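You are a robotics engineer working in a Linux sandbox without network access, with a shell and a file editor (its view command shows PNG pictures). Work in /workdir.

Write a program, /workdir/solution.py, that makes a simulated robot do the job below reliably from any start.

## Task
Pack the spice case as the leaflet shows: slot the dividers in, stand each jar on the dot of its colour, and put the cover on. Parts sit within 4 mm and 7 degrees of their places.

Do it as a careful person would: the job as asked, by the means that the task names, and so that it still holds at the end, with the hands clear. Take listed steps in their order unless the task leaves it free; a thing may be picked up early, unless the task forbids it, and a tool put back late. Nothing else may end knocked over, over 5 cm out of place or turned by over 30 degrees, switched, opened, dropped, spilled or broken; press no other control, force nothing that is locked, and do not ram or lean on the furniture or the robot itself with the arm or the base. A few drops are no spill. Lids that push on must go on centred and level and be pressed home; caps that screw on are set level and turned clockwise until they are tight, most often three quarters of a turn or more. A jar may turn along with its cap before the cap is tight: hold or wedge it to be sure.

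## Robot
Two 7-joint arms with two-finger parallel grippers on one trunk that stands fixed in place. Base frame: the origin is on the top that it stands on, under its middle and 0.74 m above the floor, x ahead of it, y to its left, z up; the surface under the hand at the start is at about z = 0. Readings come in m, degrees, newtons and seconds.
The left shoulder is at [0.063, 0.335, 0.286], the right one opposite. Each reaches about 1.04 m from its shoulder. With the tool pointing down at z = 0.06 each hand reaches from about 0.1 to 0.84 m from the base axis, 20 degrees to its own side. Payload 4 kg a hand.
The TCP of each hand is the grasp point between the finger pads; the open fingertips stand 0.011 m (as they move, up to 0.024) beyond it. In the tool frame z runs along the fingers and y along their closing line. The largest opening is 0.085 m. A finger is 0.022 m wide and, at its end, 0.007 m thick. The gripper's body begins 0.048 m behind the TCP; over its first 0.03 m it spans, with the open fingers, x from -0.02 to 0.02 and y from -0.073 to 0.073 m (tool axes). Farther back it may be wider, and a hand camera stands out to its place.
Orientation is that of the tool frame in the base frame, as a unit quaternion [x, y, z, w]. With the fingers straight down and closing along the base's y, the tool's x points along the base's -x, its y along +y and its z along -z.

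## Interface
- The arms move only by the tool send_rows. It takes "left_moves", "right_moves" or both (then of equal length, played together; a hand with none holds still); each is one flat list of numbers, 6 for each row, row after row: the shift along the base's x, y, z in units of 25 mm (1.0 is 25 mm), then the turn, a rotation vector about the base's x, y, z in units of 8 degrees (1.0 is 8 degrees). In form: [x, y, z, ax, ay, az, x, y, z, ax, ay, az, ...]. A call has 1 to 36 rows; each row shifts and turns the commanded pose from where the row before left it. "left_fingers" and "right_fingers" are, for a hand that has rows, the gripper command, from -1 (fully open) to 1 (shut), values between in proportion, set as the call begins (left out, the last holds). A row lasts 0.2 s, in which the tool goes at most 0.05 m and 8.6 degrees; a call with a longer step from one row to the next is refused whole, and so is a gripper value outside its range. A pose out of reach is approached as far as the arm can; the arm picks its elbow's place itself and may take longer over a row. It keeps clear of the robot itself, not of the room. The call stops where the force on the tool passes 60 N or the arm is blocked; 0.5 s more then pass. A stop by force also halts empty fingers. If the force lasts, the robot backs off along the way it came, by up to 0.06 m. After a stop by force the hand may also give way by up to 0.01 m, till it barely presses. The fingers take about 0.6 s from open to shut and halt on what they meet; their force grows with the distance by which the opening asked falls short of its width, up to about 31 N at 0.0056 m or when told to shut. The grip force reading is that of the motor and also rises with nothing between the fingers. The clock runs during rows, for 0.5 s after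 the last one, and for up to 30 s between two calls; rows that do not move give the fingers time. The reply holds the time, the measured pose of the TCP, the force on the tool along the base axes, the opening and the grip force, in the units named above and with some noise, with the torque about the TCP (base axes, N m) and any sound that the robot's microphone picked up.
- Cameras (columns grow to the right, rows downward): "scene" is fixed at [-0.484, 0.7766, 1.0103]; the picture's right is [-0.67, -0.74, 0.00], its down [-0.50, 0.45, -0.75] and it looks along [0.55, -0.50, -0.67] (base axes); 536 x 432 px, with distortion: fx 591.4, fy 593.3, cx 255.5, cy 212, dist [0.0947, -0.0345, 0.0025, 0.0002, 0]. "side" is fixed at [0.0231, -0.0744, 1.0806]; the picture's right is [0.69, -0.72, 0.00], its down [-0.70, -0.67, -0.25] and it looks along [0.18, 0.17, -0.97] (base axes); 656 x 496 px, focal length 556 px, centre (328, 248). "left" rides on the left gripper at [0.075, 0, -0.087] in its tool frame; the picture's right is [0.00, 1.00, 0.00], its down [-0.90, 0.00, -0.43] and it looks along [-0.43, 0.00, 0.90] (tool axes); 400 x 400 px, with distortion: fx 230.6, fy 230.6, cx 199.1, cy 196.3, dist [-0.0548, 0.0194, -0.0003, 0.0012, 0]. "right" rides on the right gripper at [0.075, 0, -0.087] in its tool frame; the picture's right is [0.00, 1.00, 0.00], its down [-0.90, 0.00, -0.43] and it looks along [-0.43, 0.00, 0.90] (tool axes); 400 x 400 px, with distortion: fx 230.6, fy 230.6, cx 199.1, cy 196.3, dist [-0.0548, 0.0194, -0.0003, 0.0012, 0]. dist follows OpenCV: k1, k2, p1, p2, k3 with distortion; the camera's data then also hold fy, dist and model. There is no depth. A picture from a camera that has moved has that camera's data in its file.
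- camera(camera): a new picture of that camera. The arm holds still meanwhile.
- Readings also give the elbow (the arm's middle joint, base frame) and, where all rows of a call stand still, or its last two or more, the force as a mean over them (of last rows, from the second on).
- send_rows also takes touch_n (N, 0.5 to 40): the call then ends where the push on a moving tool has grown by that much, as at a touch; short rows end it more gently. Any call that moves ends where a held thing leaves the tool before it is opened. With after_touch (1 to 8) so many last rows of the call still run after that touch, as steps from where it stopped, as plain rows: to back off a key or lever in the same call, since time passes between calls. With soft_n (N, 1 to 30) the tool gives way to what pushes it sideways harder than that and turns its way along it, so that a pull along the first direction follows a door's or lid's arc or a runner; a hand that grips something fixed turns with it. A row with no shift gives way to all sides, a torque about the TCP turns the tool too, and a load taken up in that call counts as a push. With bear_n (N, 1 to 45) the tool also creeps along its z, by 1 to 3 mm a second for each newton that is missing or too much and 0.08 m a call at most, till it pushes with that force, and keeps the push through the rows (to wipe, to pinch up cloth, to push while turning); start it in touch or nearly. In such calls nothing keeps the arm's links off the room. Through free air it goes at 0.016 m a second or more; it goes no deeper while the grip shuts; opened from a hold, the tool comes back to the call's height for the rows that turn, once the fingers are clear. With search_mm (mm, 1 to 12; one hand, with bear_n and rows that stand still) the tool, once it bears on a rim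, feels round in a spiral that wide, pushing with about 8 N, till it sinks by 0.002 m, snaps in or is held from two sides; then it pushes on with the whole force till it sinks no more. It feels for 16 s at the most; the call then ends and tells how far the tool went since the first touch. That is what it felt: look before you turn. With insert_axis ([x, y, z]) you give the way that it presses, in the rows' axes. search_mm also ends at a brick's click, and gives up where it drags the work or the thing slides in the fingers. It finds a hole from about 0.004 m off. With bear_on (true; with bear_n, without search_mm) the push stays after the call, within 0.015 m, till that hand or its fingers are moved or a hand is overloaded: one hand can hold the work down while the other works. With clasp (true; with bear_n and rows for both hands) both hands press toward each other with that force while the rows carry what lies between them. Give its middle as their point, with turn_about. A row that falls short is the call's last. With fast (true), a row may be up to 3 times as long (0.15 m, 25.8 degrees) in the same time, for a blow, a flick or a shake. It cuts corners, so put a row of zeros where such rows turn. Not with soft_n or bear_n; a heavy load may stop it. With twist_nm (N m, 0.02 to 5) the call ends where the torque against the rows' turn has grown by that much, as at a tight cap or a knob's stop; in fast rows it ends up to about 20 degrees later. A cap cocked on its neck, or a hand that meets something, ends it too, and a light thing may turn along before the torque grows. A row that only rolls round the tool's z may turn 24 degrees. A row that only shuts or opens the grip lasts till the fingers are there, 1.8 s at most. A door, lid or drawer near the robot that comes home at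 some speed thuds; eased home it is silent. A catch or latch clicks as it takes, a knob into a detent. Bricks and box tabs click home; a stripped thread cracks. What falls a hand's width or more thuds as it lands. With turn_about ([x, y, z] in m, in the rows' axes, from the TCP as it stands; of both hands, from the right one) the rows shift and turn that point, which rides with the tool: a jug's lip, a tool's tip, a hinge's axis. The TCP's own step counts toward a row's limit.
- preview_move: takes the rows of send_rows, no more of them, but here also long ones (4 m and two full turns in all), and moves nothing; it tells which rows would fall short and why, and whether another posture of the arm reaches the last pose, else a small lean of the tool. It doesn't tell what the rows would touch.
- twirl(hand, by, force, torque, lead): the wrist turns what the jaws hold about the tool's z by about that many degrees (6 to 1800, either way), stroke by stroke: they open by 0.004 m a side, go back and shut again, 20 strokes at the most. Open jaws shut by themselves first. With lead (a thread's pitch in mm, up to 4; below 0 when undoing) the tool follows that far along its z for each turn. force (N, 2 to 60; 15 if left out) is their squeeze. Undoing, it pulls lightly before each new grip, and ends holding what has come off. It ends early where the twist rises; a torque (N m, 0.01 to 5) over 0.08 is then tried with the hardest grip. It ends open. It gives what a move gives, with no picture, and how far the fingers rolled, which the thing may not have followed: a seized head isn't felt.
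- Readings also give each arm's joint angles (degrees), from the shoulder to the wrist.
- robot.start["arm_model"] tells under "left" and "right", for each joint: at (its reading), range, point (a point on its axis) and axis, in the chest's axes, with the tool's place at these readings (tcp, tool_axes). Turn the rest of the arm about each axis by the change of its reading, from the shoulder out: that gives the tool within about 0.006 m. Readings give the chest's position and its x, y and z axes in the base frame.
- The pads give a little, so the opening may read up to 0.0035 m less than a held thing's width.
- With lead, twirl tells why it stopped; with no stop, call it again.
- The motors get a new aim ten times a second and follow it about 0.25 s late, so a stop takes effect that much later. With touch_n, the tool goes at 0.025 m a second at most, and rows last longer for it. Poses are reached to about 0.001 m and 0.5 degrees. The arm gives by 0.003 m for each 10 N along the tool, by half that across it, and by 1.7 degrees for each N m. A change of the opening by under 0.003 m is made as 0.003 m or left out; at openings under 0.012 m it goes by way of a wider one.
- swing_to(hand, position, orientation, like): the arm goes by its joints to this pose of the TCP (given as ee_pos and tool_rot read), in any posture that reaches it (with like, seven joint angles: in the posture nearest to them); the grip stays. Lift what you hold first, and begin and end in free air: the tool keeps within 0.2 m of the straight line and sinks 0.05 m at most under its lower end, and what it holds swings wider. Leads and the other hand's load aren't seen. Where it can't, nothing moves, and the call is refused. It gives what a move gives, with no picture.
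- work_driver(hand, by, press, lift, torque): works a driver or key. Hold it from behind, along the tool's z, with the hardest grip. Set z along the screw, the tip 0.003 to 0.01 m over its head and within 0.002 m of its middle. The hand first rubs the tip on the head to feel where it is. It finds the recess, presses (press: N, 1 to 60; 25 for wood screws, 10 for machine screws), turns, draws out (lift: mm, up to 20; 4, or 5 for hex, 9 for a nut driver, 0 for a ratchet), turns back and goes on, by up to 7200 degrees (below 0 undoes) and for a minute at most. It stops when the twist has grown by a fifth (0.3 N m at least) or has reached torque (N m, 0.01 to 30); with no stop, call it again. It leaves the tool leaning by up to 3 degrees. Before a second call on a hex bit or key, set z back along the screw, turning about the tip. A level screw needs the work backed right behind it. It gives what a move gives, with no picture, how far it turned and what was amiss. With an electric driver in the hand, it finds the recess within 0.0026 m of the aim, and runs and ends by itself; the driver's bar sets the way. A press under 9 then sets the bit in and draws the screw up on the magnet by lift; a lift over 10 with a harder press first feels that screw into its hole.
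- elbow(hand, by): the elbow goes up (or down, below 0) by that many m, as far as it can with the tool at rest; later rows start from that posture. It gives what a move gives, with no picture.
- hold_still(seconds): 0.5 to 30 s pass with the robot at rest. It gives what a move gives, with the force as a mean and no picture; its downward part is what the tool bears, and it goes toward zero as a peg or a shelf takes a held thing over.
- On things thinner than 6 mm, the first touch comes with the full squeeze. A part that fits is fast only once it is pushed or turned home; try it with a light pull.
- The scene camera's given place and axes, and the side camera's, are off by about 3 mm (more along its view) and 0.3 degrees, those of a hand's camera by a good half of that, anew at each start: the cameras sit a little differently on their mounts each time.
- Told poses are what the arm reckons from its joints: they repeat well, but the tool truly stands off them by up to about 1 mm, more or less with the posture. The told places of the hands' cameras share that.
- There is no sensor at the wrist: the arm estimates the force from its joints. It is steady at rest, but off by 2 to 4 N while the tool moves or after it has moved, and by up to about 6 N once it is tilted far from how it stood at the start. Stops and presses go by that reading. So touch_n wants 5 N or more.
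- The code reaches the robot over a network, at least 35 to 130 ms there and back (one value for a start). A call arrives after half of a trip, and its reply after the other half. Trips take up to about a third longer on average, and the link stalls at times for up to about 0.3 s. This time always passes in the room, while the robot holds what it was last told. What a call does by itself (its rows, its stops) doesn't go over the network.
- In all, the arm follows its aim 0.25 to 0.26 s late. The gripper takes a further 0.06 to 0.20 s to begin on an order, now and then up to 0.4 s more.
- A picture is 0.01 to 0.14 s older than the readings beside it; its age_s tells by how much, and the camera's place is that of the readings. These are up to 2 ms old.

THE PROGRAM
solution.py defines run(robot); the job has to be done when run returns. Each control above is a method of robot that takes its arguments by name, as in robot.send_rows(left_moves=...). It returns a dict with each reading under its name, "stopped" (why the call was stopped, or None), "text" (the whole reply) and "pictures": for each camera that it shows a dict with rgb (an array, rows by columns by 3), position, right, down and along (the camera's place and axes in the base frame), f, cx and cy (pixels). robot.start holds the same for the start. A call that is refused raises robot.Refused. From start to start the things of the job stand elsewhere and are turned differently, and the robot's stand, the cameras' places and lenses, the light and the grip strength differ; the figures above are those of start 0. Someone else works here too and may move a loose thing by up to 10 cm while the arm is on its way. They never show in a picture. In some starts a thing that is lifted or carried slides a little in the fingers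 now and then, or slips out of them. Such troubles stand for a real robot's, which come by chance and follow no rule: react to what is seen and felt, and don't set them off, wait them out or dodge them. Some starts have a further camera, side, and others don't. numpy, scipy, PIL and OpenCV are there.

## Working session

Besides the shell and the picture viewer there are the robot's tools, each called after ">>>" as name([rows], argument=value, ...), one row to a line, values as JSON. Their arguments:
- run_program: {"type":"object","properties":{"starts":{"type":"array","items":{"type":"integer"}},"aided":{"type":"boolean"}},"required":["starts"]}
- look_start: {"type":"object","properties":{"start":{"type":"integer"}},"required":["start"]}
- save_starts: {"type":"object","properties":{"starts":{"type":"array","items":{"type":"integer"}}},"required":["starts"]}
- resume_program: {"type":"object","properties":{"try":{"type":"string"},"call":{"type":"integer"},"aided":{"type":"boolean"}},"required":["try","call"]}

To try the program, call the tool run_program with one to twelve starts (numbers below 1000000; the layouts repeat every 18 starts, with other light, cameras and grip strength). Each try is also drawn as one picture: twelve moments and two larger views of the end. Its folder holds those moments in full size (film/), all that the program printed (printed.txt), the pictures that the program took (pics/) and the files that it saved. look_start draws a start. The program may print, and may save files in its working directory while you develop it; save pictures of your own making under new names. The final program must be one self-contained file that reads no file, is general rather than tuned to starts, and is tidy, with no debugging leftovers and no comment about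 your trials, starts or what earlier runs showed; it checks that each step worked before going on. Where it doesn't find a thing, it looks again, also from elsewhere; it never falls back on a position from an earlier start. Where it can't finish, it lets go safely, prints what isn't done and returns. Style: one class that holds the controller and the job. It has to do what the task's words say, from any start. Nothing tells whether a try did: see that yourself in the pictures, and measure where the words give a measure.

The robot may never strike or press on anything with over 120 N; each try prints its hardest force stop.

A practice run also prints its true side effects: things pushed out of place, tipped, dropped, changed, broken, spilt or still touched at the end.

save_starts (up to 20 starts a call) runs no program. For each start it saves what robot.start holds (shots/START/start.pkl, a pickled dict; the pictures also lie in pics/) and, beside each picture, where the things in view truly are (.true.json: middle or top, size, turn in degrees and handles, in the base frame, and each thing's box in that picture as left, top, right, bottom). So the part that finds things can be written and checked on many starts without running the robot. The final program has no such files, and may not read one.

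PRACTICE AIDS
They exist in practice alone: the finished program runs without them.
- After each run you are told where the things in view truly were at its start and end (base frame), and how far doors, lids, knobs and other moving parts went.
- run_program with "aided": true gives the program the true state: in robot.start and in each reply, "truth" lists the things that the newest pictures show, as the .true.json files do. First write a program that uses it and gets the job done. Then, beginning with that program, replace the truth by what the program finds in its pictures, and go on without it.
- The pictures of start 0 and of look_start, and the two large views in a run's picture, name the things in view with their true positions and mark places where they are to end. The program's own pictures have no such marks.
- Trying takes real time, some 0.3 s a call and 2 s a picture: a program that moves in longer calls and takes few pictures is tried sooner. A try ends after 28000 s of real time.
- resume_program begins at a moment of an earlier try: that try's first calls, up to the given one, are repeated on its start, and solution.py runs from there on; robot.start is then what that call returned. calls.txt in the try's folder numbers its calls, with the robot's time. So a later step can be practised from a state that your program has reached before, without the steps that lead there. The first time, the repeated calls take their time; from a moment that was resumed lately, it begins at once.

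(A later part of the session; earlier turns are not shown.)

View /workdir/view/scene0.png

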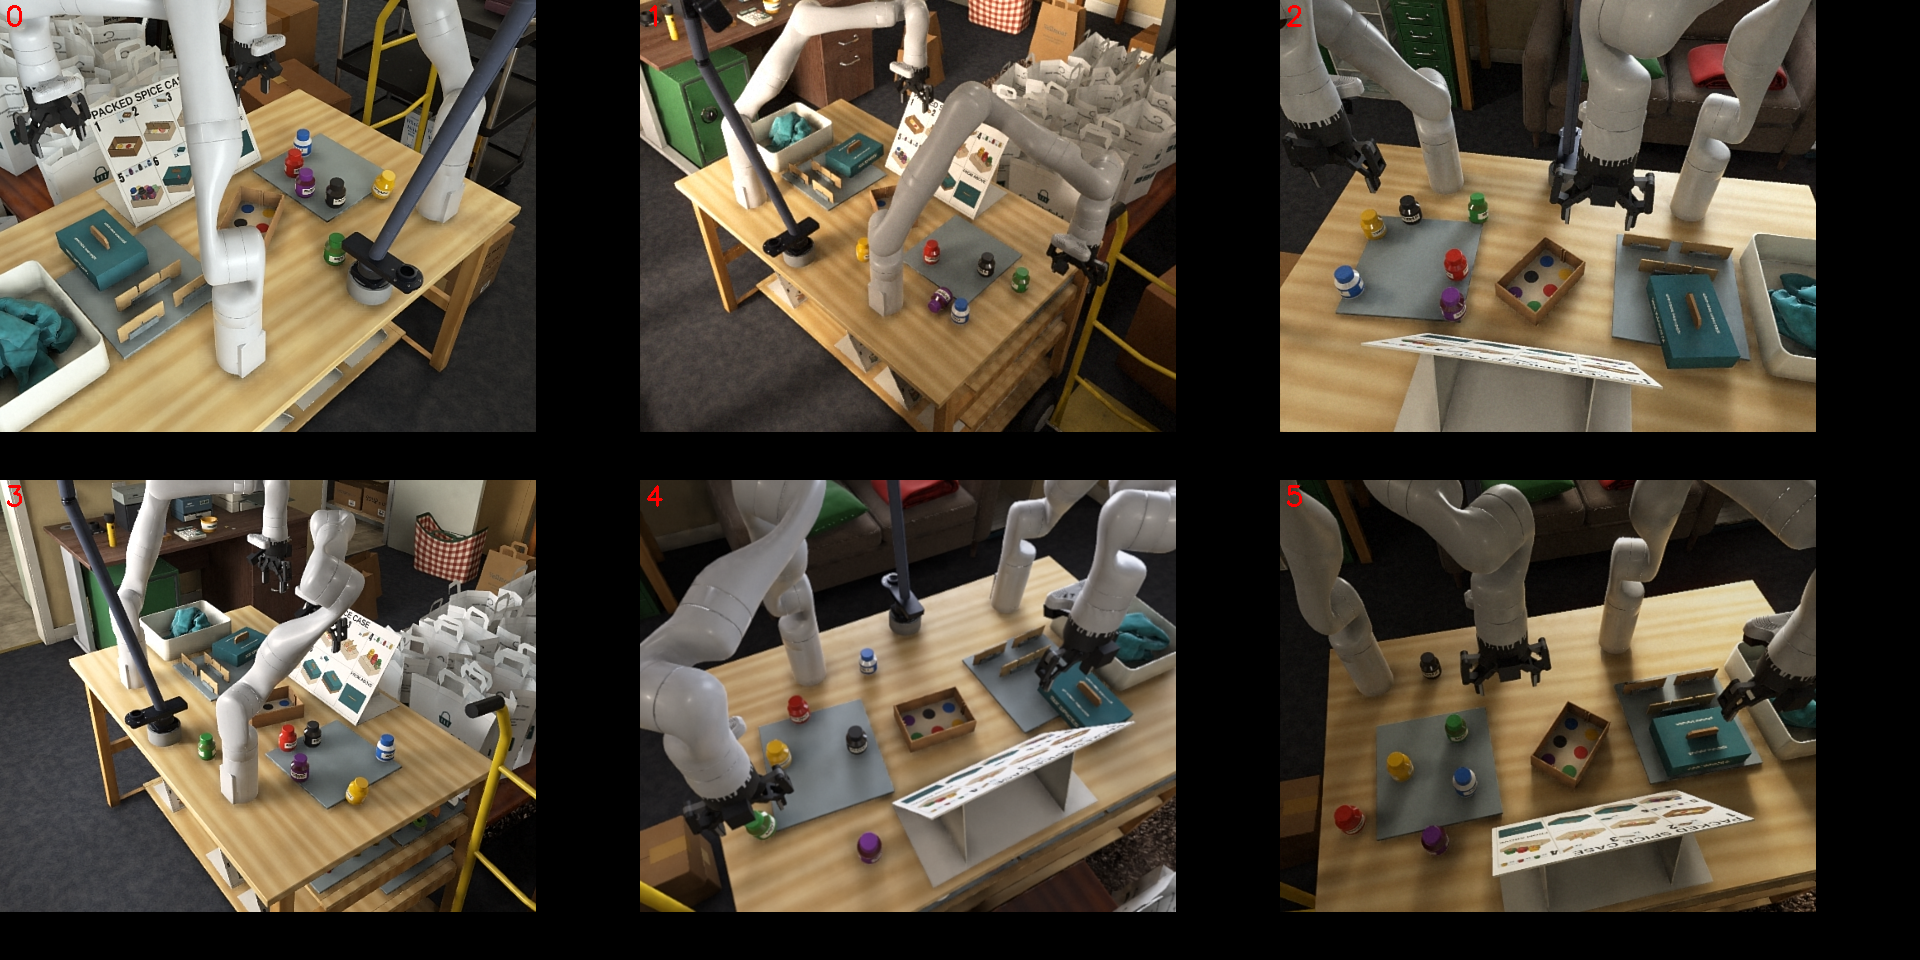

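```bash
cd /workdir; python3 -c "
import pickle,cv2,numpy as np
for g in range(3):
    ims=[]
    for s in range(g*6,g*6+6):
        d=pickle.load(open(f'shots/{s}/start.pkl','rb'))
        im=d['pictures']['side']['rgb'][:,:,::-1].copy()
        print(s,d['pictures']['side']['position'],d['pictures']['side']['along'],d['pictures']['scene']['position'])
        cv2.putText(im,str(s),(5,25),0,0.9,(0,0,255),2)
        ims.append(im)
    cv2.imwrite(f'view/side{g}.png',np.vstack([np.hstack(ims[:3]),np.hstack(ims[3:])]))
"
```

```text
0 [ 0.0231 -0.0744  1.0806] [ 0.1771  0.1707 -0.9693] [-0.484   0.7766  1.0103]
1 [-0.0269  0.0538  1.143 ] [ 0.2462 -0.1225 -0.9615] [-0.7096 -1.1288  1.3506]
2 [-0.0599  0.0684  1.1072] [ 0.2339 -0.1331 -0.9631] [0.9123 0.0448 0.8593]
3 [-0.0271 -0.126   1.133 ] [ 0.19    0.028  -0.9814] [-0.5648 -1.3346  1.1201]
4 [0.0133 0.0377 1.1141] [ 0.1839 -0.1143 -0.9763] [ 0.8646 -0.4537  0.9288]
5 [-0.1178  0.1179  1.17  ] [ 0.3349 -0.0097 -0.9422] [ 0.8145 -0.052   0.9858]
6 [-0.0233 -0.0266  1.0711] [ 0.3211  0.0724 -0.9443] [ 0.837  -0.5935  0.6692]
7 [0.0301 0.04   1.1759] [ 0.2042 -0.0323 -0.9784] [-0.462  -0.9272  0.9136]
8 [0.0733 0.0839 1.1045] [ 0.1114 -0.1215 -0.9863] [-0.1628 -0.5098  0.9417]
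9 [-0.0381 -0.192   1.1901] [ 0.2021  0.0714 -0.9767] [-0.6413 -1.7449  1.5665]
10 [-0.1892  0.0841  1.0845] [ 0.3465 -0.0514 -0.9367] [-0.5889 -0.8918  0.8276]
11 [-0.092   0.0109  1.4685] [ 0.2854  0.0634 -0.9563] [-0.5789 -0.7497  1.4637]
12 [0.0619 0.0046 1.1334] [ 0.1731 -0.0105 -0.9848] [1.0185 0.1137 0.7903]
13 [-0.004  -0.0883  1.1534] [ 0.1753  0.1584 -0.9717] [0.9788 0.2078 0.864 ]
14 [-0.075  -0.194   1.4486] [ 0.2216  0.0819 -0.9717] [-0.1101  0.2845  0.9732]
15 [0.0775 0.0584 1.1054] [ 0.1554 -0.0589 -0.9861] [1.2049 0.4956 0.8819]
16 [ 0.5144 -0.079   1.098 ] [-0.2402  0.0313 -0.9702] [-0.5042 -1.3162  1.0418]
17 [-0.1103  0.052   1.0664] [ 0.3749 -0.0375 -0.9263] [-0.4897  0.8653  0.8078]
```

View /workdir/view/side0.png

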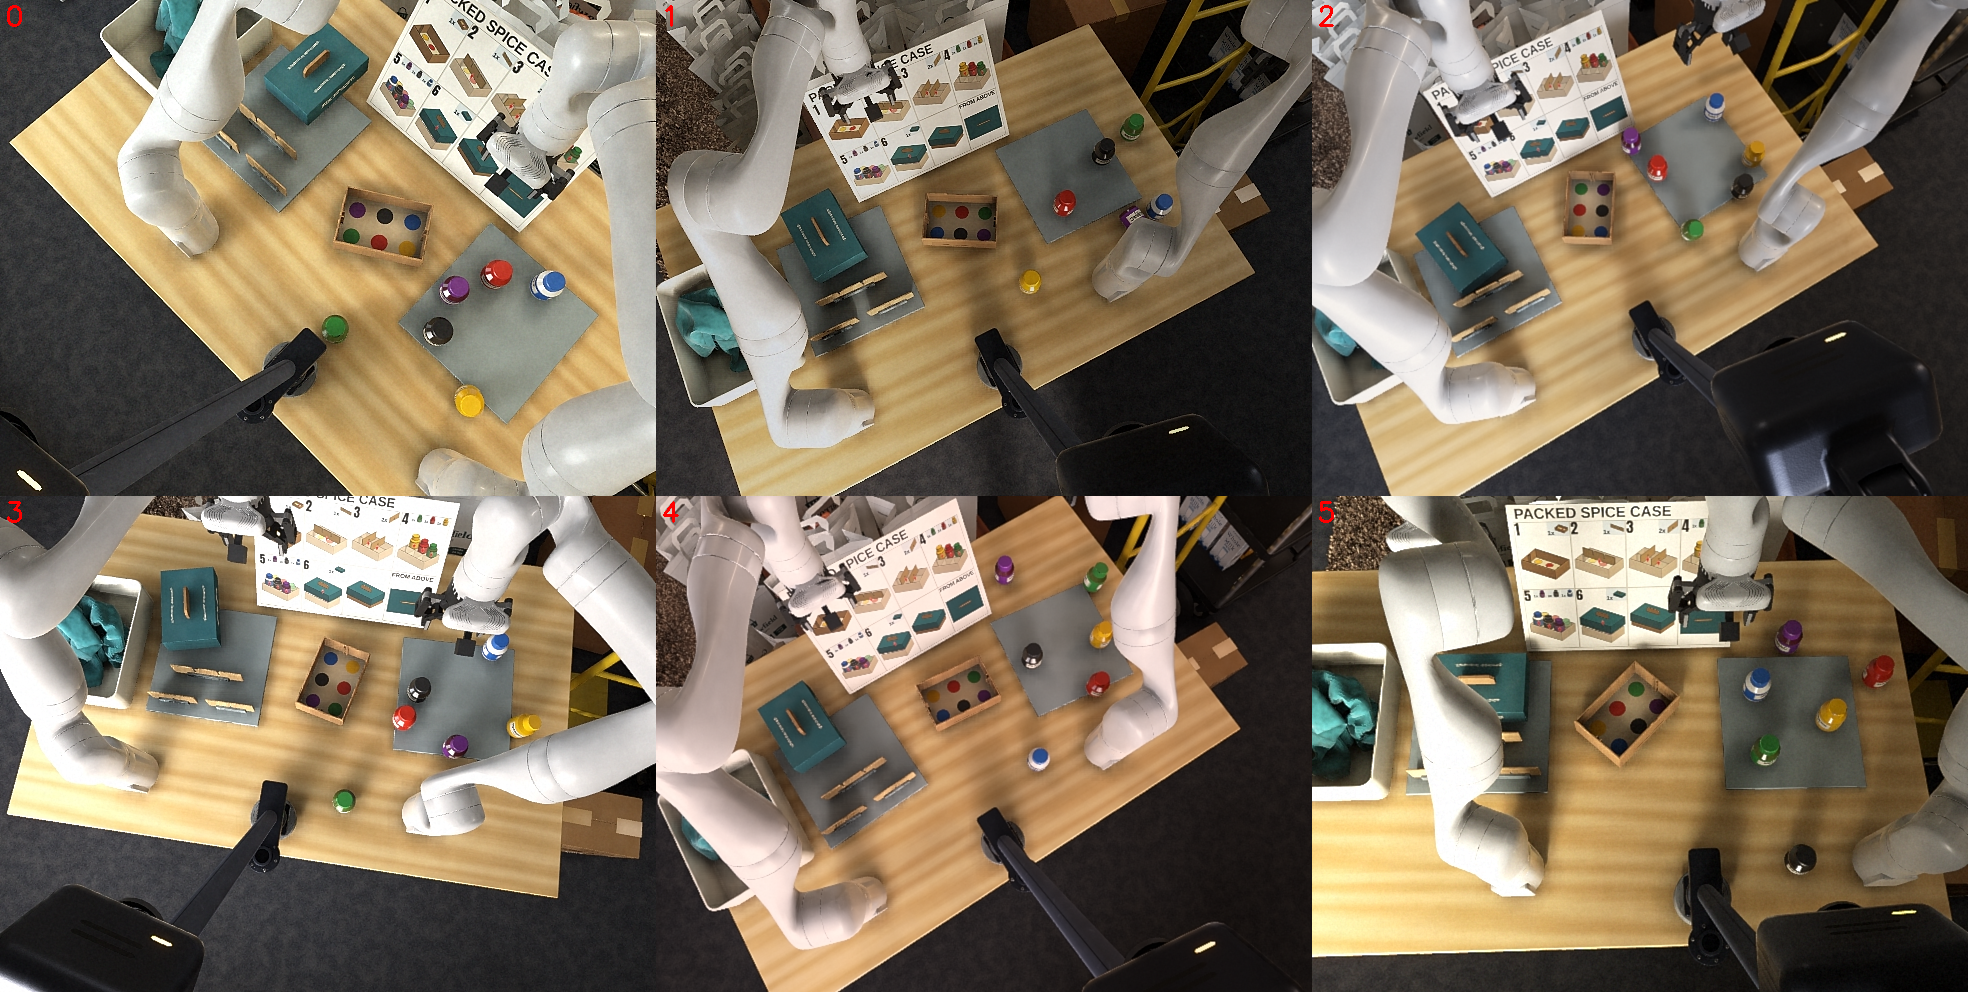

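>>> look_start(start=6)

```text
clock: 0.0
left_ee_pos: [0.4985, 0.2181, 0.296]
left_tool_rot: [-0.001, 1.0, 0.0, 0.001]
left_force: [0.0, 0.0, 0.0]
left_torque: [0.0, 0.0, 0.0]
left_grip_width: 0.0852
left_finger_force: 0.1
left_joint angles: [-19.7, 29.9, -55.6, 82.0, 24.7, 80.7, 143.7]
left_elbow: [0.2511, 0.407, 0.6529]
right_ee_pos: [0.4392, -0.1347, 0.2635]
right_tool_rot: [-0.001, 1.0, -0.001, 0.0]
right_force: [0.0, 0.0, 0.0]
right_torque: [0.0, 0.0, 0.0]
right_grip_width: 0.0852
right_finger_force: 0.1
right_joint angles: [0.7, 22.9, -37.8, 91.4, 14.7, 70.8, 138.9]
right_elbow: [0.2201, -0.3349, 0.675]
chest position: [0.0, 0.0001, 0.2856]
chest axes: [[1.0, -0.0002, 0.0], [0.0002, 1.0, 0.0], [0.0, 0.0, 1.0]]
pictures: runs/002_start6/pics/000_scene.png, runs/002_start6/pics/000_right.png, runs/002_start6/pics/000_left.png, runs/002_start6/pics/000_side.png
```

```bash
cd /workdir; python3 -c "
import cv2
a=cv2.imread('runs/002_start6/pics/000_scene.png'); b=cv2.imread('runs/002_start6/pics/000_side.png')
import numpy as np
a=cv2.resize(a,None,fx=1.6,fy=1.6,interpolation=cv2.INTER_CUBIC); b=cv2.resize(b,None,fx=1.6,fy=1.6,interpolation=cv2.INTER_CUBIC)
c=np.zeros((b.shape[0],a.shape[1]+b.shape[1],3),np.uint8); c[:a.shape[0],:a.shape[1]]=a; c[:,a.shape[1]:]=b
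cv2.imwrite('view/a.png',c)
"; ls runs runs/*
```

```text
runs:
002_start6

runs/002_start6:
pics
```

View /workdir/view/a.png

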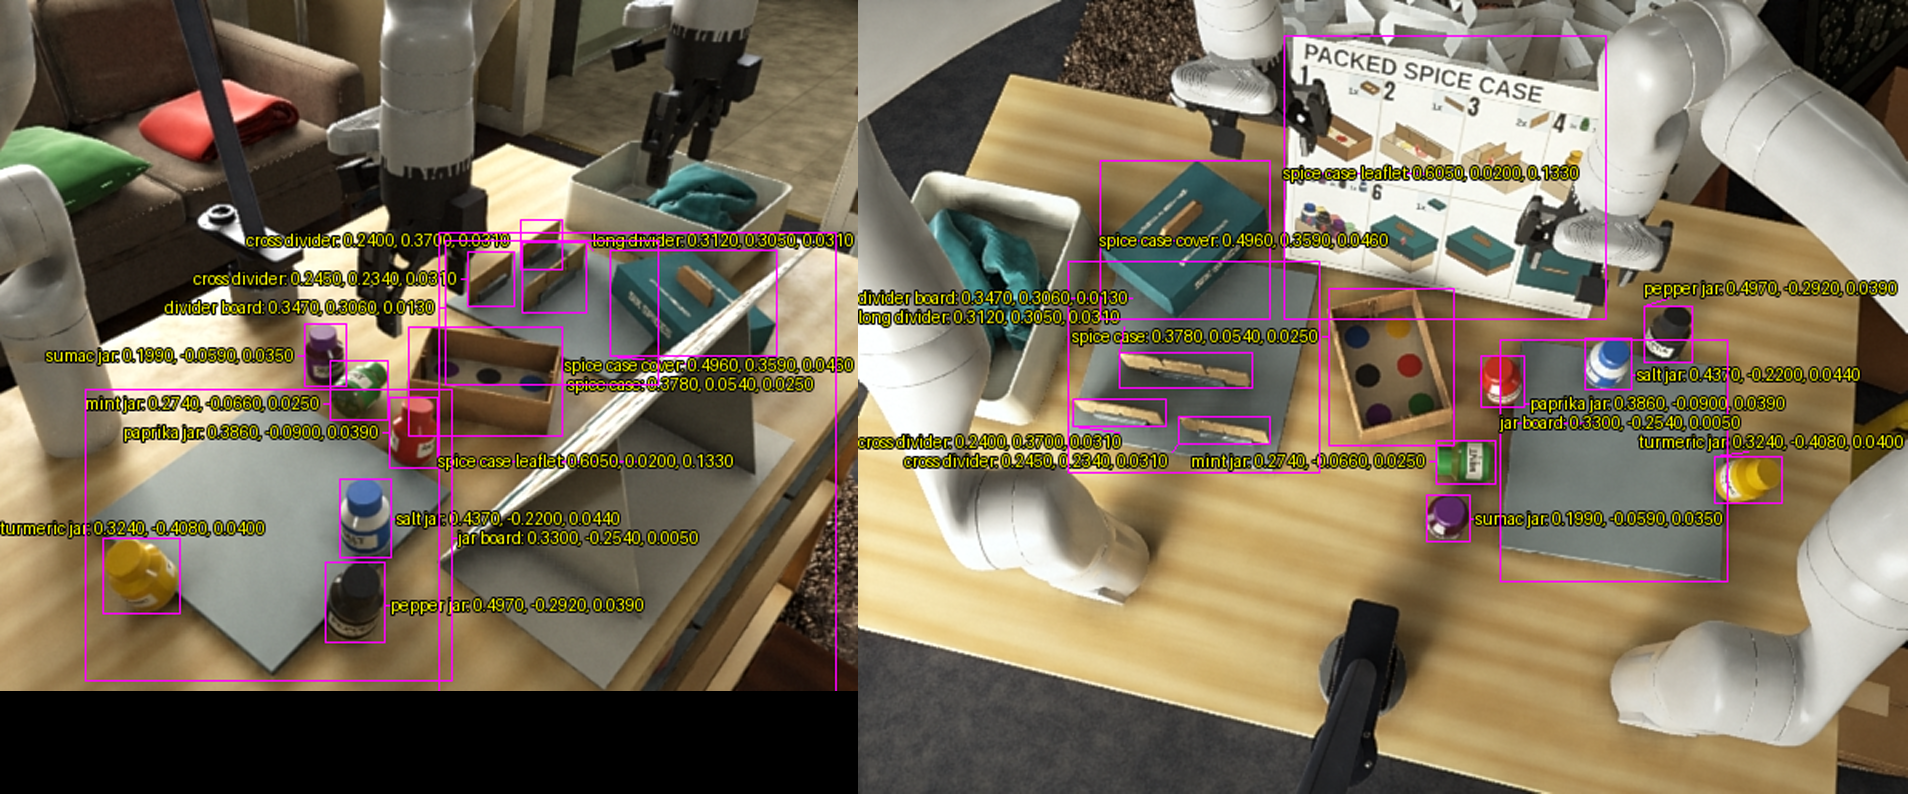

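```bash
cd /workdir; mkdir -p dev; cat > dev/base.py <<'EOF'
import numpy as np, cv2, pickle, time
from scipy.spatial.transform import Rotation as Rot
DOWN = Rot.from_quat([0,1,0,0])
def ori(yaw=0, pitch=0, roll=0):
    return Rot.from_euler('z',yaw,degrees=True)*Rot.from_euler('y',-pitch,degrees=True)*Rot.from_euler('x',roll,degrees=True)*DOWN
class C:
    def __init__(s, robot):
        s.r=robot; s.last=robot.start; s.shots=[]
    def pose(s,h):
        return np.array(s.last[h+'_ee_pos']), Rot.from_quat(s.last[h+'_tool_rot'])
    def go(s,h,p,R=None,step=0.04,**kw):
        p0,R0=s.pose(h)
        if R is None: R=R0
        d=np.array(p)-p0; w=(R*R0.inv()).as_rotvec(degrees=True)
        n=int(max(1,np.ceil(np.linalg.norm(d)/step),np.ceil(np.linalg.norm(w)/8)))
        row=list(d/n/0.025)+list(w/n/8)
        while n>0:
            k=min(n,36); n-=k
            s.last=s.r.send_rows(**{h+'_moves':[float(v) for v in row]*k},**kw)
        p1,R1=s.pose(h)
        print('go',h,np.round(p,4),'err mm',np.round((p1-p)*1000,1),'deg',np.round((R1*R.inv()).as_rotvec(degrees=True),2),s.last['stopped'],list(s.last.get('pictures',{})), s.last[h+'_joint angles'])
        return s.last
    def look(s,h,name):
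        r=s.r.camera(camera=h)
        pic=dict(r['pictures'][h]); pic['name']=name; pic['truth']=r.get('truth'); pic['read']={k:v for k,v in r.items() if k not in('pictures','truth')}
        s.shots.append(pic)
        pickle.dump(s.shots,open('shots.pkl','wb'))
        return pic
    def cam_at(s,h,target,dist,yaw,pitch,name,roll=0):
        R=ori(yaw,pitch,roll)
        along=R.apply([-0.43,0,0.903])
        p=np.array(target)-dist*along-R.apply([0.075,0,-0.087])
        s.go(h,p,R); return s.look(h,name)
EOF
cat dev/base.py > solution.py; cat >> solution.py <<'EOF'
def run(robot):
    c=C(robot)
    print(robot.start.keys())
    c.go('right',[0.35,-0.25,0.33],ori())
    print(c.last['text'])
    c.go('left',[0.35,0.3,0.33],ori())
    c.cam_at('left',[0.59,0.17,0.14],0.24,0,35,'leaf1')
    c.cam_at('left',[0.59,0.07,0.14],0.3,0,35,'leaf2')
    c.cam_at('left',[0.59,-0.03,0.14],0.24,0,35,'leaf3')
    c.go('left',[0.35,0.1,0.25],ori())
    c.cam_at('left',[0.323,0.063,0.02],0.2,0,0,'case1')
    c.cam_at('left',[0.323,0.063,0.02],0.2,31,-25,'case2')
    c.cam_at('left',[0.323,0.063,0.02],0.2,-59,10,'case3')
    c.go('left',[0.35,0.1,0.25],ori())
    c.go('left',[0.35,0.37,0.25],ori())
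    c.cam_at('left',[0.28,0.373,0.03],0.22,0,0,'div1')
    c.cam_at('left',[0.307,0.373,0.03],0.17,0,20,'div2')
    c.cam_at('left',[0.238,0.304,0.03],0.17,-20,10,'div3')
    c.cam_at('left',[0.472,0.391,0.06],0.2,0,10,'cover')
    c.go('left',[0.35,0.37,0.25],ori())
    c.cam_at('right',[0.36,-0.17,0.06],0.2,0,10,'jars')
EOF
```

```text
(no output)
```

>>> run_program(starts=[0], aided=true)

```text
start 0: the program ran to its end; ended at 28 s after 28 calls; force stops 0; side effects: none; picture: runs/003_start0/film.png
truly, at the start (base frame, m): spice case middle [0.323, 0.063, 0.025], turned 121.0 degrees; long divider middle [0.307, 0.373, 0.031], turned -90.0 degrees; cross divider middle [0.237, 0.44, 0.031], turned -90.0 degrees; cross divider middle [0.238, 0.304, 0.031], turned -90.0 degrees; turmeric jar middle [0.184, -0.273, 0.04], turned 110.0 degrees; paprika jar middle [0.399, -0.159, 0.044], turned 17.0 degrees; mint jar middle [0.111, -0.008, 0.035], turned -18.0 degrees; salt jar middle [0.45, -0.242, 0.044], turned -73.0 degrees; pepper jar middle [0.24, -0.15, 0.044], turned 3.0 degrees; sumac jar middle [0.32, -0.121, 0.044], turned -180.0 degrees; spice case cover middle [0.472, 0.391, 0.047], turned 0.0 degrees; spice case leaflet middle [0.605, 0.07, 0.133], turned -90.0 degrees; jar board middle [0.345, -0.22, 0.005], turned -90.0 degrees; divider board middle [0.342, 0.373, 0.013], turned -90.0 degrees; teal t-shirt middle [0.363, 0.654, 0.04], its own corners (two of the hem, then the upper outer ends) [[0.424, 0.68, 0.005], [0.373, 0.633, 0.005], [0.257, 0.666, 0.005], [0.339, 0.694, 0.005]], the middle of its top edge [0.348, 0.673, 0.083], 17% lying open; clothes basket middle [0.345, 0.642, 0.045], turned -90.0 degrees
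truly, at the end (base frame, m): spice case middle [0.323, 0.063, 0.025], turned 121.0 degrees; long divider middle [0.307, 0.373, 0.031], turned -90.0 degrees; cross divider middle [0.237, 0.44, 0.031], turned -90.0 degrees; cross divider middle [0.238, 0.304, 0.031], turned -90.0 degrees; turmeric jar middle [0.184, -0.273, 0.04], turned 110.0 degrees; paprika jar middle [0.399, -0.159, 0.044], turned 17.0 degrees; mint jar middle [0.111, -0.008, 0.035], turned -18.0 degrees; salt jar middle [0.45, -0.242, 0.044], turned -73.0 degrees; pepper jar middle [0.24, -0.15, 0.044], turned 3.0 degrees; sumac jar middle [0.32, -0.121, 0.044], turned -180.0 degrees; spice case cover middle [0.472, 0.391, 0.047], turned 0.0 degrees; jar board middle [0.345, -0.22, 0.005], turned -90.0 degrees; divider board middle [0.342, 0.373, 0.013], turned -90.0 degrees; clothes basket middle [0.345, 0.642, 0.045], turned -90.0 degrees; teal t-shirt middle [0.363, 0.654, 0.04], its own corners (two of the hem, then the upper outer ends) [[0.424, 0.68, 0.005], [0.373, 0.633, 0.005], [0.257, 0.666, 0.005], [0.339, 0.694, 0.005]], the middle of its top edge [0.348, 0.673, 0.083], 17% lying open; spice case leaflet middle [0.605, 0.07, 0.133], turned -90.0 degrees
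: [-0.1, 0.5, -0.5]
right_torque: [-0.03, 0.18, 0.13]
right_grip_width: 0.0852
right_finger_force: 0.0
right_joint angles: [-1.2, -0.5, -16.0, 102.8, -0.2, 77.6, 165.3]
right_elbow: [0.0541, -0.3359, 0.7071]
right joints allow a turn about the tool's z of: [340.0, -10.0]
chest position: [0.0, -0.0, 0.2857]
chest axes: [[1.0, -0.0001, 0.0], [0.0001, 1.0, 0.0], [0.0, 0.0, 1.0]]
go left [0.35 0.3  0.33] err mm [-0.2 -0.5 -0.4] deg [ 0.11 -0.23 -0.11] None [] [100.9, 15.8, 115.8, 106.1, -14.3, 80.9, -162.0]
go left [0.4925 0.17   0.2301] err mm [0.2 0.8 0.6] deg [0.11 0.45 0.03] None [] [95.0, 32.3, 90.9, 124.7, -55.5, 29.4, -150.8]
go left [0.4403 0.07   0.2597] err mm [-1.1  0.1 -0.4] deg [-0.36 -0.17  0.01] None [] [112.8, 45.2, 102.5, 118.0, -50.1, 43.9, -171.9]
go left [ 0.4925 -0.03    0.2301] err mm [ 1.1 -0.2 -0.4] deg [ 0.25 -0.06 -0.04] None [] [100.5, 65.1, 101.5, 100.6, -65.8, 60.7, -175.3]
go left [0.35 0.1  0.25] err mm [-0.1  0.   1.1] deg [-0.34 -0.34  0.23] None [] [95.8, 44.5, 102.3, 105.9, -43.7, 86.8, -166.2]
go left [0.312  0.063  0.1136] err mm [-0.2  0.3 -0.5] deg [ 0.34  0.46 -0.34] None [] [97.6, 56.8, 90.0, 118.8, -59.7, 75.1, -162.7]
go left [0.3484 0.0782 0.1095] err mm [ 0.5 -0.7  0.7] deg [ 0.09 -0.28  0.13] None [] [69.9, 67.6, 88.5, 107.3, -67.1, 106.8, -175.4]
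go left [0.309  0.0862 0.1103] err mm [-0.1 -0.  -0.1] deg [-0.01 -0.01 -0.05] None [] [97.6, 55.7, 96.2, 132.0, -70.2, 72.2, -86.2]
go left [0.35 0.1  0.25] err mm [ 0.  -0.2  0. ] deg [-0.11  0.23  0.46] None [] [91.1, 56.8, 113.1, 105.5, -51.4, 100.0, -155.8]
go left [0.35 0.37 0.25] err mm [-0.5  0.   0.3] deg [-0.23  0.   -0.34] None [] [63.0, 36.9, 111.2, 117.5, -34.8, 80.1, -119.9]
go left [0.2604 0.373  0.1417] err mm [-0.6 -0.7 -0.8] deg [ 0.11 -0.11 -0.23] None [] [60.9, 35.6, 108.3, 143.2, -41.2, 57.1, -103.2]
go left [0.286  0.373  0.0931] err mm [-22.8   0.2  43.4] deg [ 0.15 17.94 -0.21] None [] [60.6, 34.5, 108.0, 144.8, -43.5, 54.5, -101.0]
go left [0.2289 0.3073 0.0958] err mm [34.5 65.1 39.6] deg [ 1.63  7.81 19.76] None [] [60.0, 36.3, 108.7, 144.9, -44.7, 56.1, -99.1]
go left [0.4449 0.391  0.1503] err mm [-0.  -1.1  0.1] deg [0.23 0.13 0.02] None [] [45.4, 43.4, 88.1, 122.1, -58.9, 62.3, -108.9]
go left [0.35 0.37 0.25] err mm [0.2 0.5 1. ] deg [-0.11 -0.34  0.  ] None [] [63.2, 37.0, 111.7, 117.5, -35.0, 80.0, -119.9]
go right [ 0.3329 -0.17    0.1503] err mm [-0.3 -0.2  0.6] deg [0.   0.02 0.  ] None [] [23.2, 10.8, -14.5, 130.6, 16.6, 32.1, 129.2]
```

```bash
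cd /workdir; ls runs/003_start0 runs/003_start0/*/; head -c 2500 runs/003_start0/printed.txt; cat runs/003_start0/calls.txt | cut -c1-200 | head; cat > dev/mont.py <<'EOF'
import sys,pickle,cv2,numpy as np
def mont(ims,cols,out,scale=1.0):
    ims=[cv2.resize(i,None,fx=scale,fy=scale,interpolation=cv2.INTER_CUBIC) for i in ims]
    h=max(i.shape[0] for i in ims); w=max(i.shape[1] for i in ims)
    rows=(len(ims)+cols-1)//cols
    c=np.zeros((rows*h,cols*w,3),np.uint8)
    for k,i in enumerate(ims):
        c[k//cols*h:k//cols*h+i.shape[0],k%cols*w:k%cols*w+i.shape[1]]=i
    cv2.imwrite(out,c)
if __name__=='__main__':
    sh=pickle.load(open(sys.argv[1],'rb'))
    idx=eval(sys.argv[2]); sc=float(sys.argv[3]); cols=int(sys.argv[4])
    mont([np.ascontiguousarray(sh[i]['rgb'][::-1,::-1,::-1]) for i in idx],cols,'view/a.png',sc)
EOF
python3 dev/mont.py runs/003_start0/shots.pkl "[0,1,2]" 1.66 3
```

```text
runs/003_start0:
calls.txt
film
film.png
pics
printed.txt
shots.pkl
solution.py

runs/003_start0/film/:
00_0s.png
01_0s.png
02_6s.png
03_6s.png
04_11s.png
05_11s.png
06_18s.png
07_18s.png
08_23s.png
09_23s.png
10_28s.png
11_28s.png

runs/003_start0/pics/:
000_left.json
000_left.png
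000_right.json
000_right.png
000_scene.json
000_scene.png
000_side.json
000_side.png
005_left.json
005_left.png
007_left.json
007_left.png
009_left.json
009_left.png
013_left.json
013_left.png
015_left.json
015_left.png
017_left.json
017_left.png
022_left.json
022_left.png
024_left.json
024_left.png
027_left.json
027_left.png
029_left.json
029_left.png
032_right.json
032_right.png
dict_keys(['stopped', 'text', 'clock', 'left_ee_pos', 'left_tool_rot', 'left_force', 'left_torque', 'left_grip_width', 'left_finger_force', 'left_joint angles', 'left_elbow', 'right_ee_pos', 'right_tool_rot', 'right_force', 'right_torque', 'right_grip_width', 'right_finger_force', 'right_joint angles', 'right_elbow', 'chest position', 'chest axes', 'truth', 'pictures', 'arm_model'])
go right [ 0.35 -0.25  0.33] err mm [-0.1 -0.5  0.2] deg [ 0.11 -0.11  0.  ] None [] [-1.2, -0.5, -16.0, 102.8, -0.2, 77.6, 165.3]
clock: 1.9
left_ee_pos: [0.5271, 0.4029, 0.3031]
left_tool_rot: [0.0, 1.0, 0.0, 0.001]
left_force: [0.0, 0.0, 0.0]
left_torque: [0.0, 0.0, 0.0]
left_grip_width: 0.0852
left_finger_force: 0.1
left_joint angles: [29.5, 33.4, 67.8, 79.8, -30.8, 86.7, -143.6]
left_elbow: [0.2709, 0.2209, 0.6339]
right_ee_pos: [0.3499, -0.2505, 0.3302]
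right_tool_rot: [0.0, 1.0, 0.001, 0.001]
right_force: [-0.1, 0.5, -0.5]
right_torque: [-0.03, 0.18, 0.13]
right_grip_width: 0.0852
right_finger_force: 0.0
right_joint angles: [-1.2, -0.5, -16.0, 102.8, -0.2, 77.6, 165.3]
right_elbow: [0.0541, -0.3359, 0.7071]
right joints allow a turn about the tool's z of: [340.0, -10.0]
chest position: [0.0, -0.0, 0.2857]
chest axes: [[1.0, -0.0001, 0.0], [0.0001, 1.0, 0.0], [0.0, 0.0, 1.0]]
go left [0.35 0.3  0.33] err mm [-0.2 -0.5 -0.4] deg [ 0.11 -0.23 -0.11] None [] [100.9, 15.8, 115.8, 106.1, -14.3, 80.9, -162.0]
go left [0.4925 0.17   0.2301] err mm [0.2 0.8 0.6] deg [0.11 0.45 0.03] None [] [95.0, 32.3, 90.9, 124.7, -55.5, 29.4, -150.8]
go left [0.4403 0.07   0.2597] err mm [-1.1  0.1 -0.4] deg [-0.36 -0.17  0.01] None [] [112.8, 45.2, 102.5, 118.0, -50.1, 43.9, -171.9]
go left [ 0.4925 -0.03    0.2301] err mm [ 1.1 -0.2 -0.4] deg [ 0.25 -0.06 -0.04] None [] [100.5, 65.1, 101.5, 100.6, -65.8, 60.7, -175.3]
go left [0.35 0.1  0.25] err mm [-0.1  0.   1.1] deg [-0.34 -0.34  0.23] None [] [95.8, 44.5, 102.3, 105.9, -43.7, 86.8, -166.2]
go left [0.312  0.063  0.1136] err mm [-0.2  0.3 -0.5] deg [ 0.34  0.46 -0.34] None [] [97.6, 56.8, 90.0, 118.8, -59.7, 75.1, -162.7]
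go left [0.3484 0.0782 0.1095] err mm [ 0.5 -0.7  0.7] deg [ 0.09 -0.28  0.13] None [] [69.9, 67.6, 88.5, 107.3, -67.1, 106.8, -175.4]
go left [0.309  0.0862 0.1103] err mm [-0.1 -0.  -0.1] deg [-0.01 -0.01 -0.05] None [] [97.6, 55.7, 96.2, 132.0, -70.2, 72.2, -86.2]
go left [0.35 0.1  0.25] err mm [ 0.  -0.2  0. ] deg [-0.11  0.23  0.46] None [] [91.1, 56.8, 113.1, 105.5, -51.4, 100.0, -155.8]
go left [0.35 0.37 0.25] 1 1.9 s send_rows
2 4.1 s send_rows
3 5.9 s send_rows
4 6.0 s camera
5 7.1 s send_rows
6 7.2 s camera
7 8.5 s send_rows
8 8.5 s camera
9 10.1 s send_rows
10 11.4 s send_rows
```

View /workdir/view/a.png

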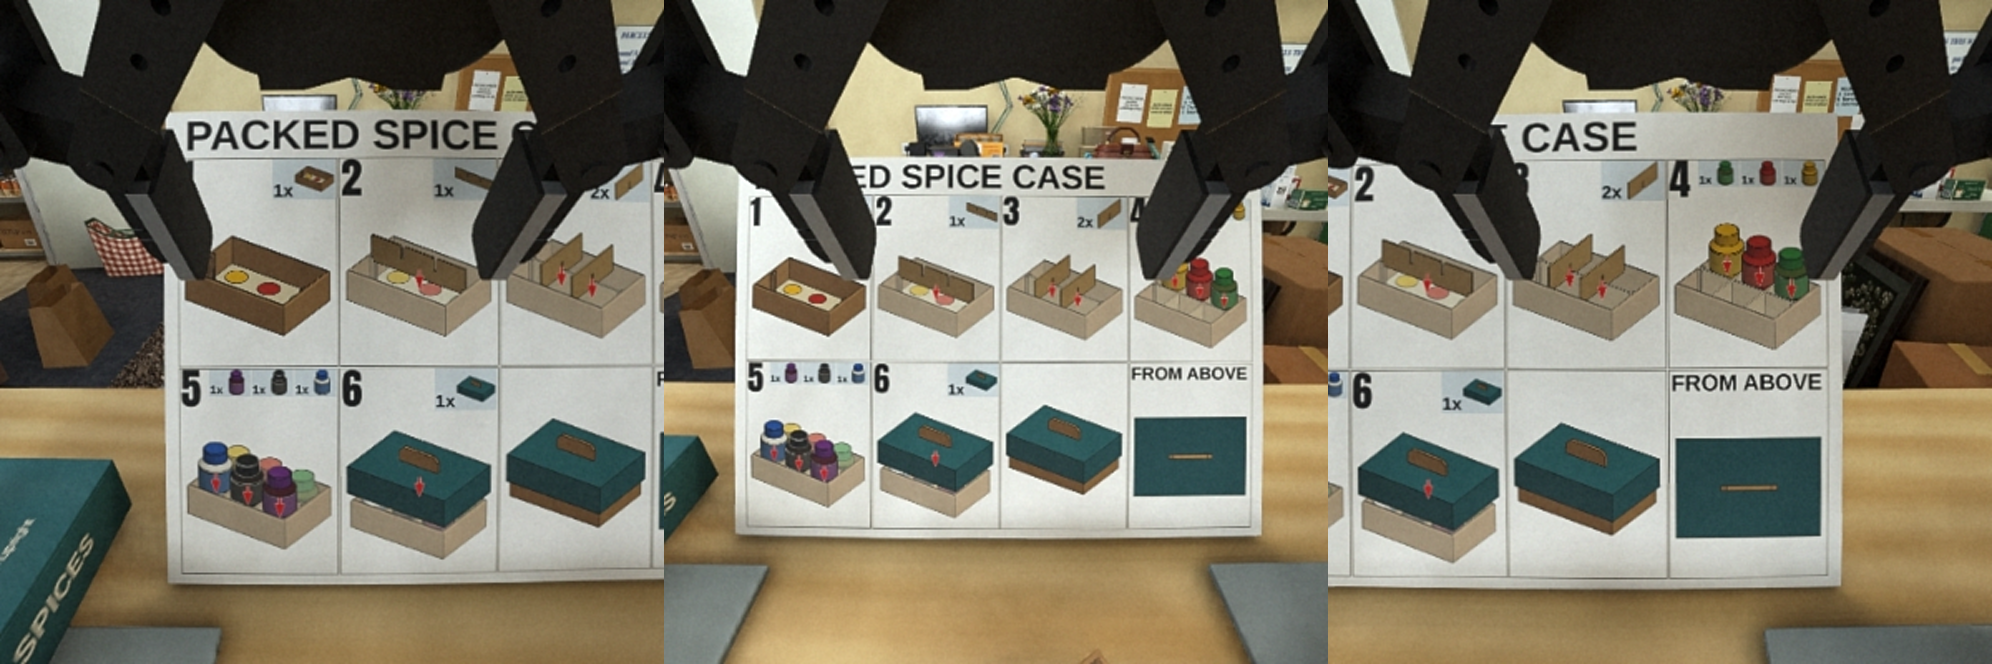

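```bash
cd /workdir; python3 dev/mont.py runs/003_start0/shots.pkl "[3,4,5,6]" 2.2 2; cp view/a.png view/b.png;  python3 dev/mont.py runs/003_start0/shots.pkl "[7,8,9,10]" 2.2 2
```

```text
(no output)
```

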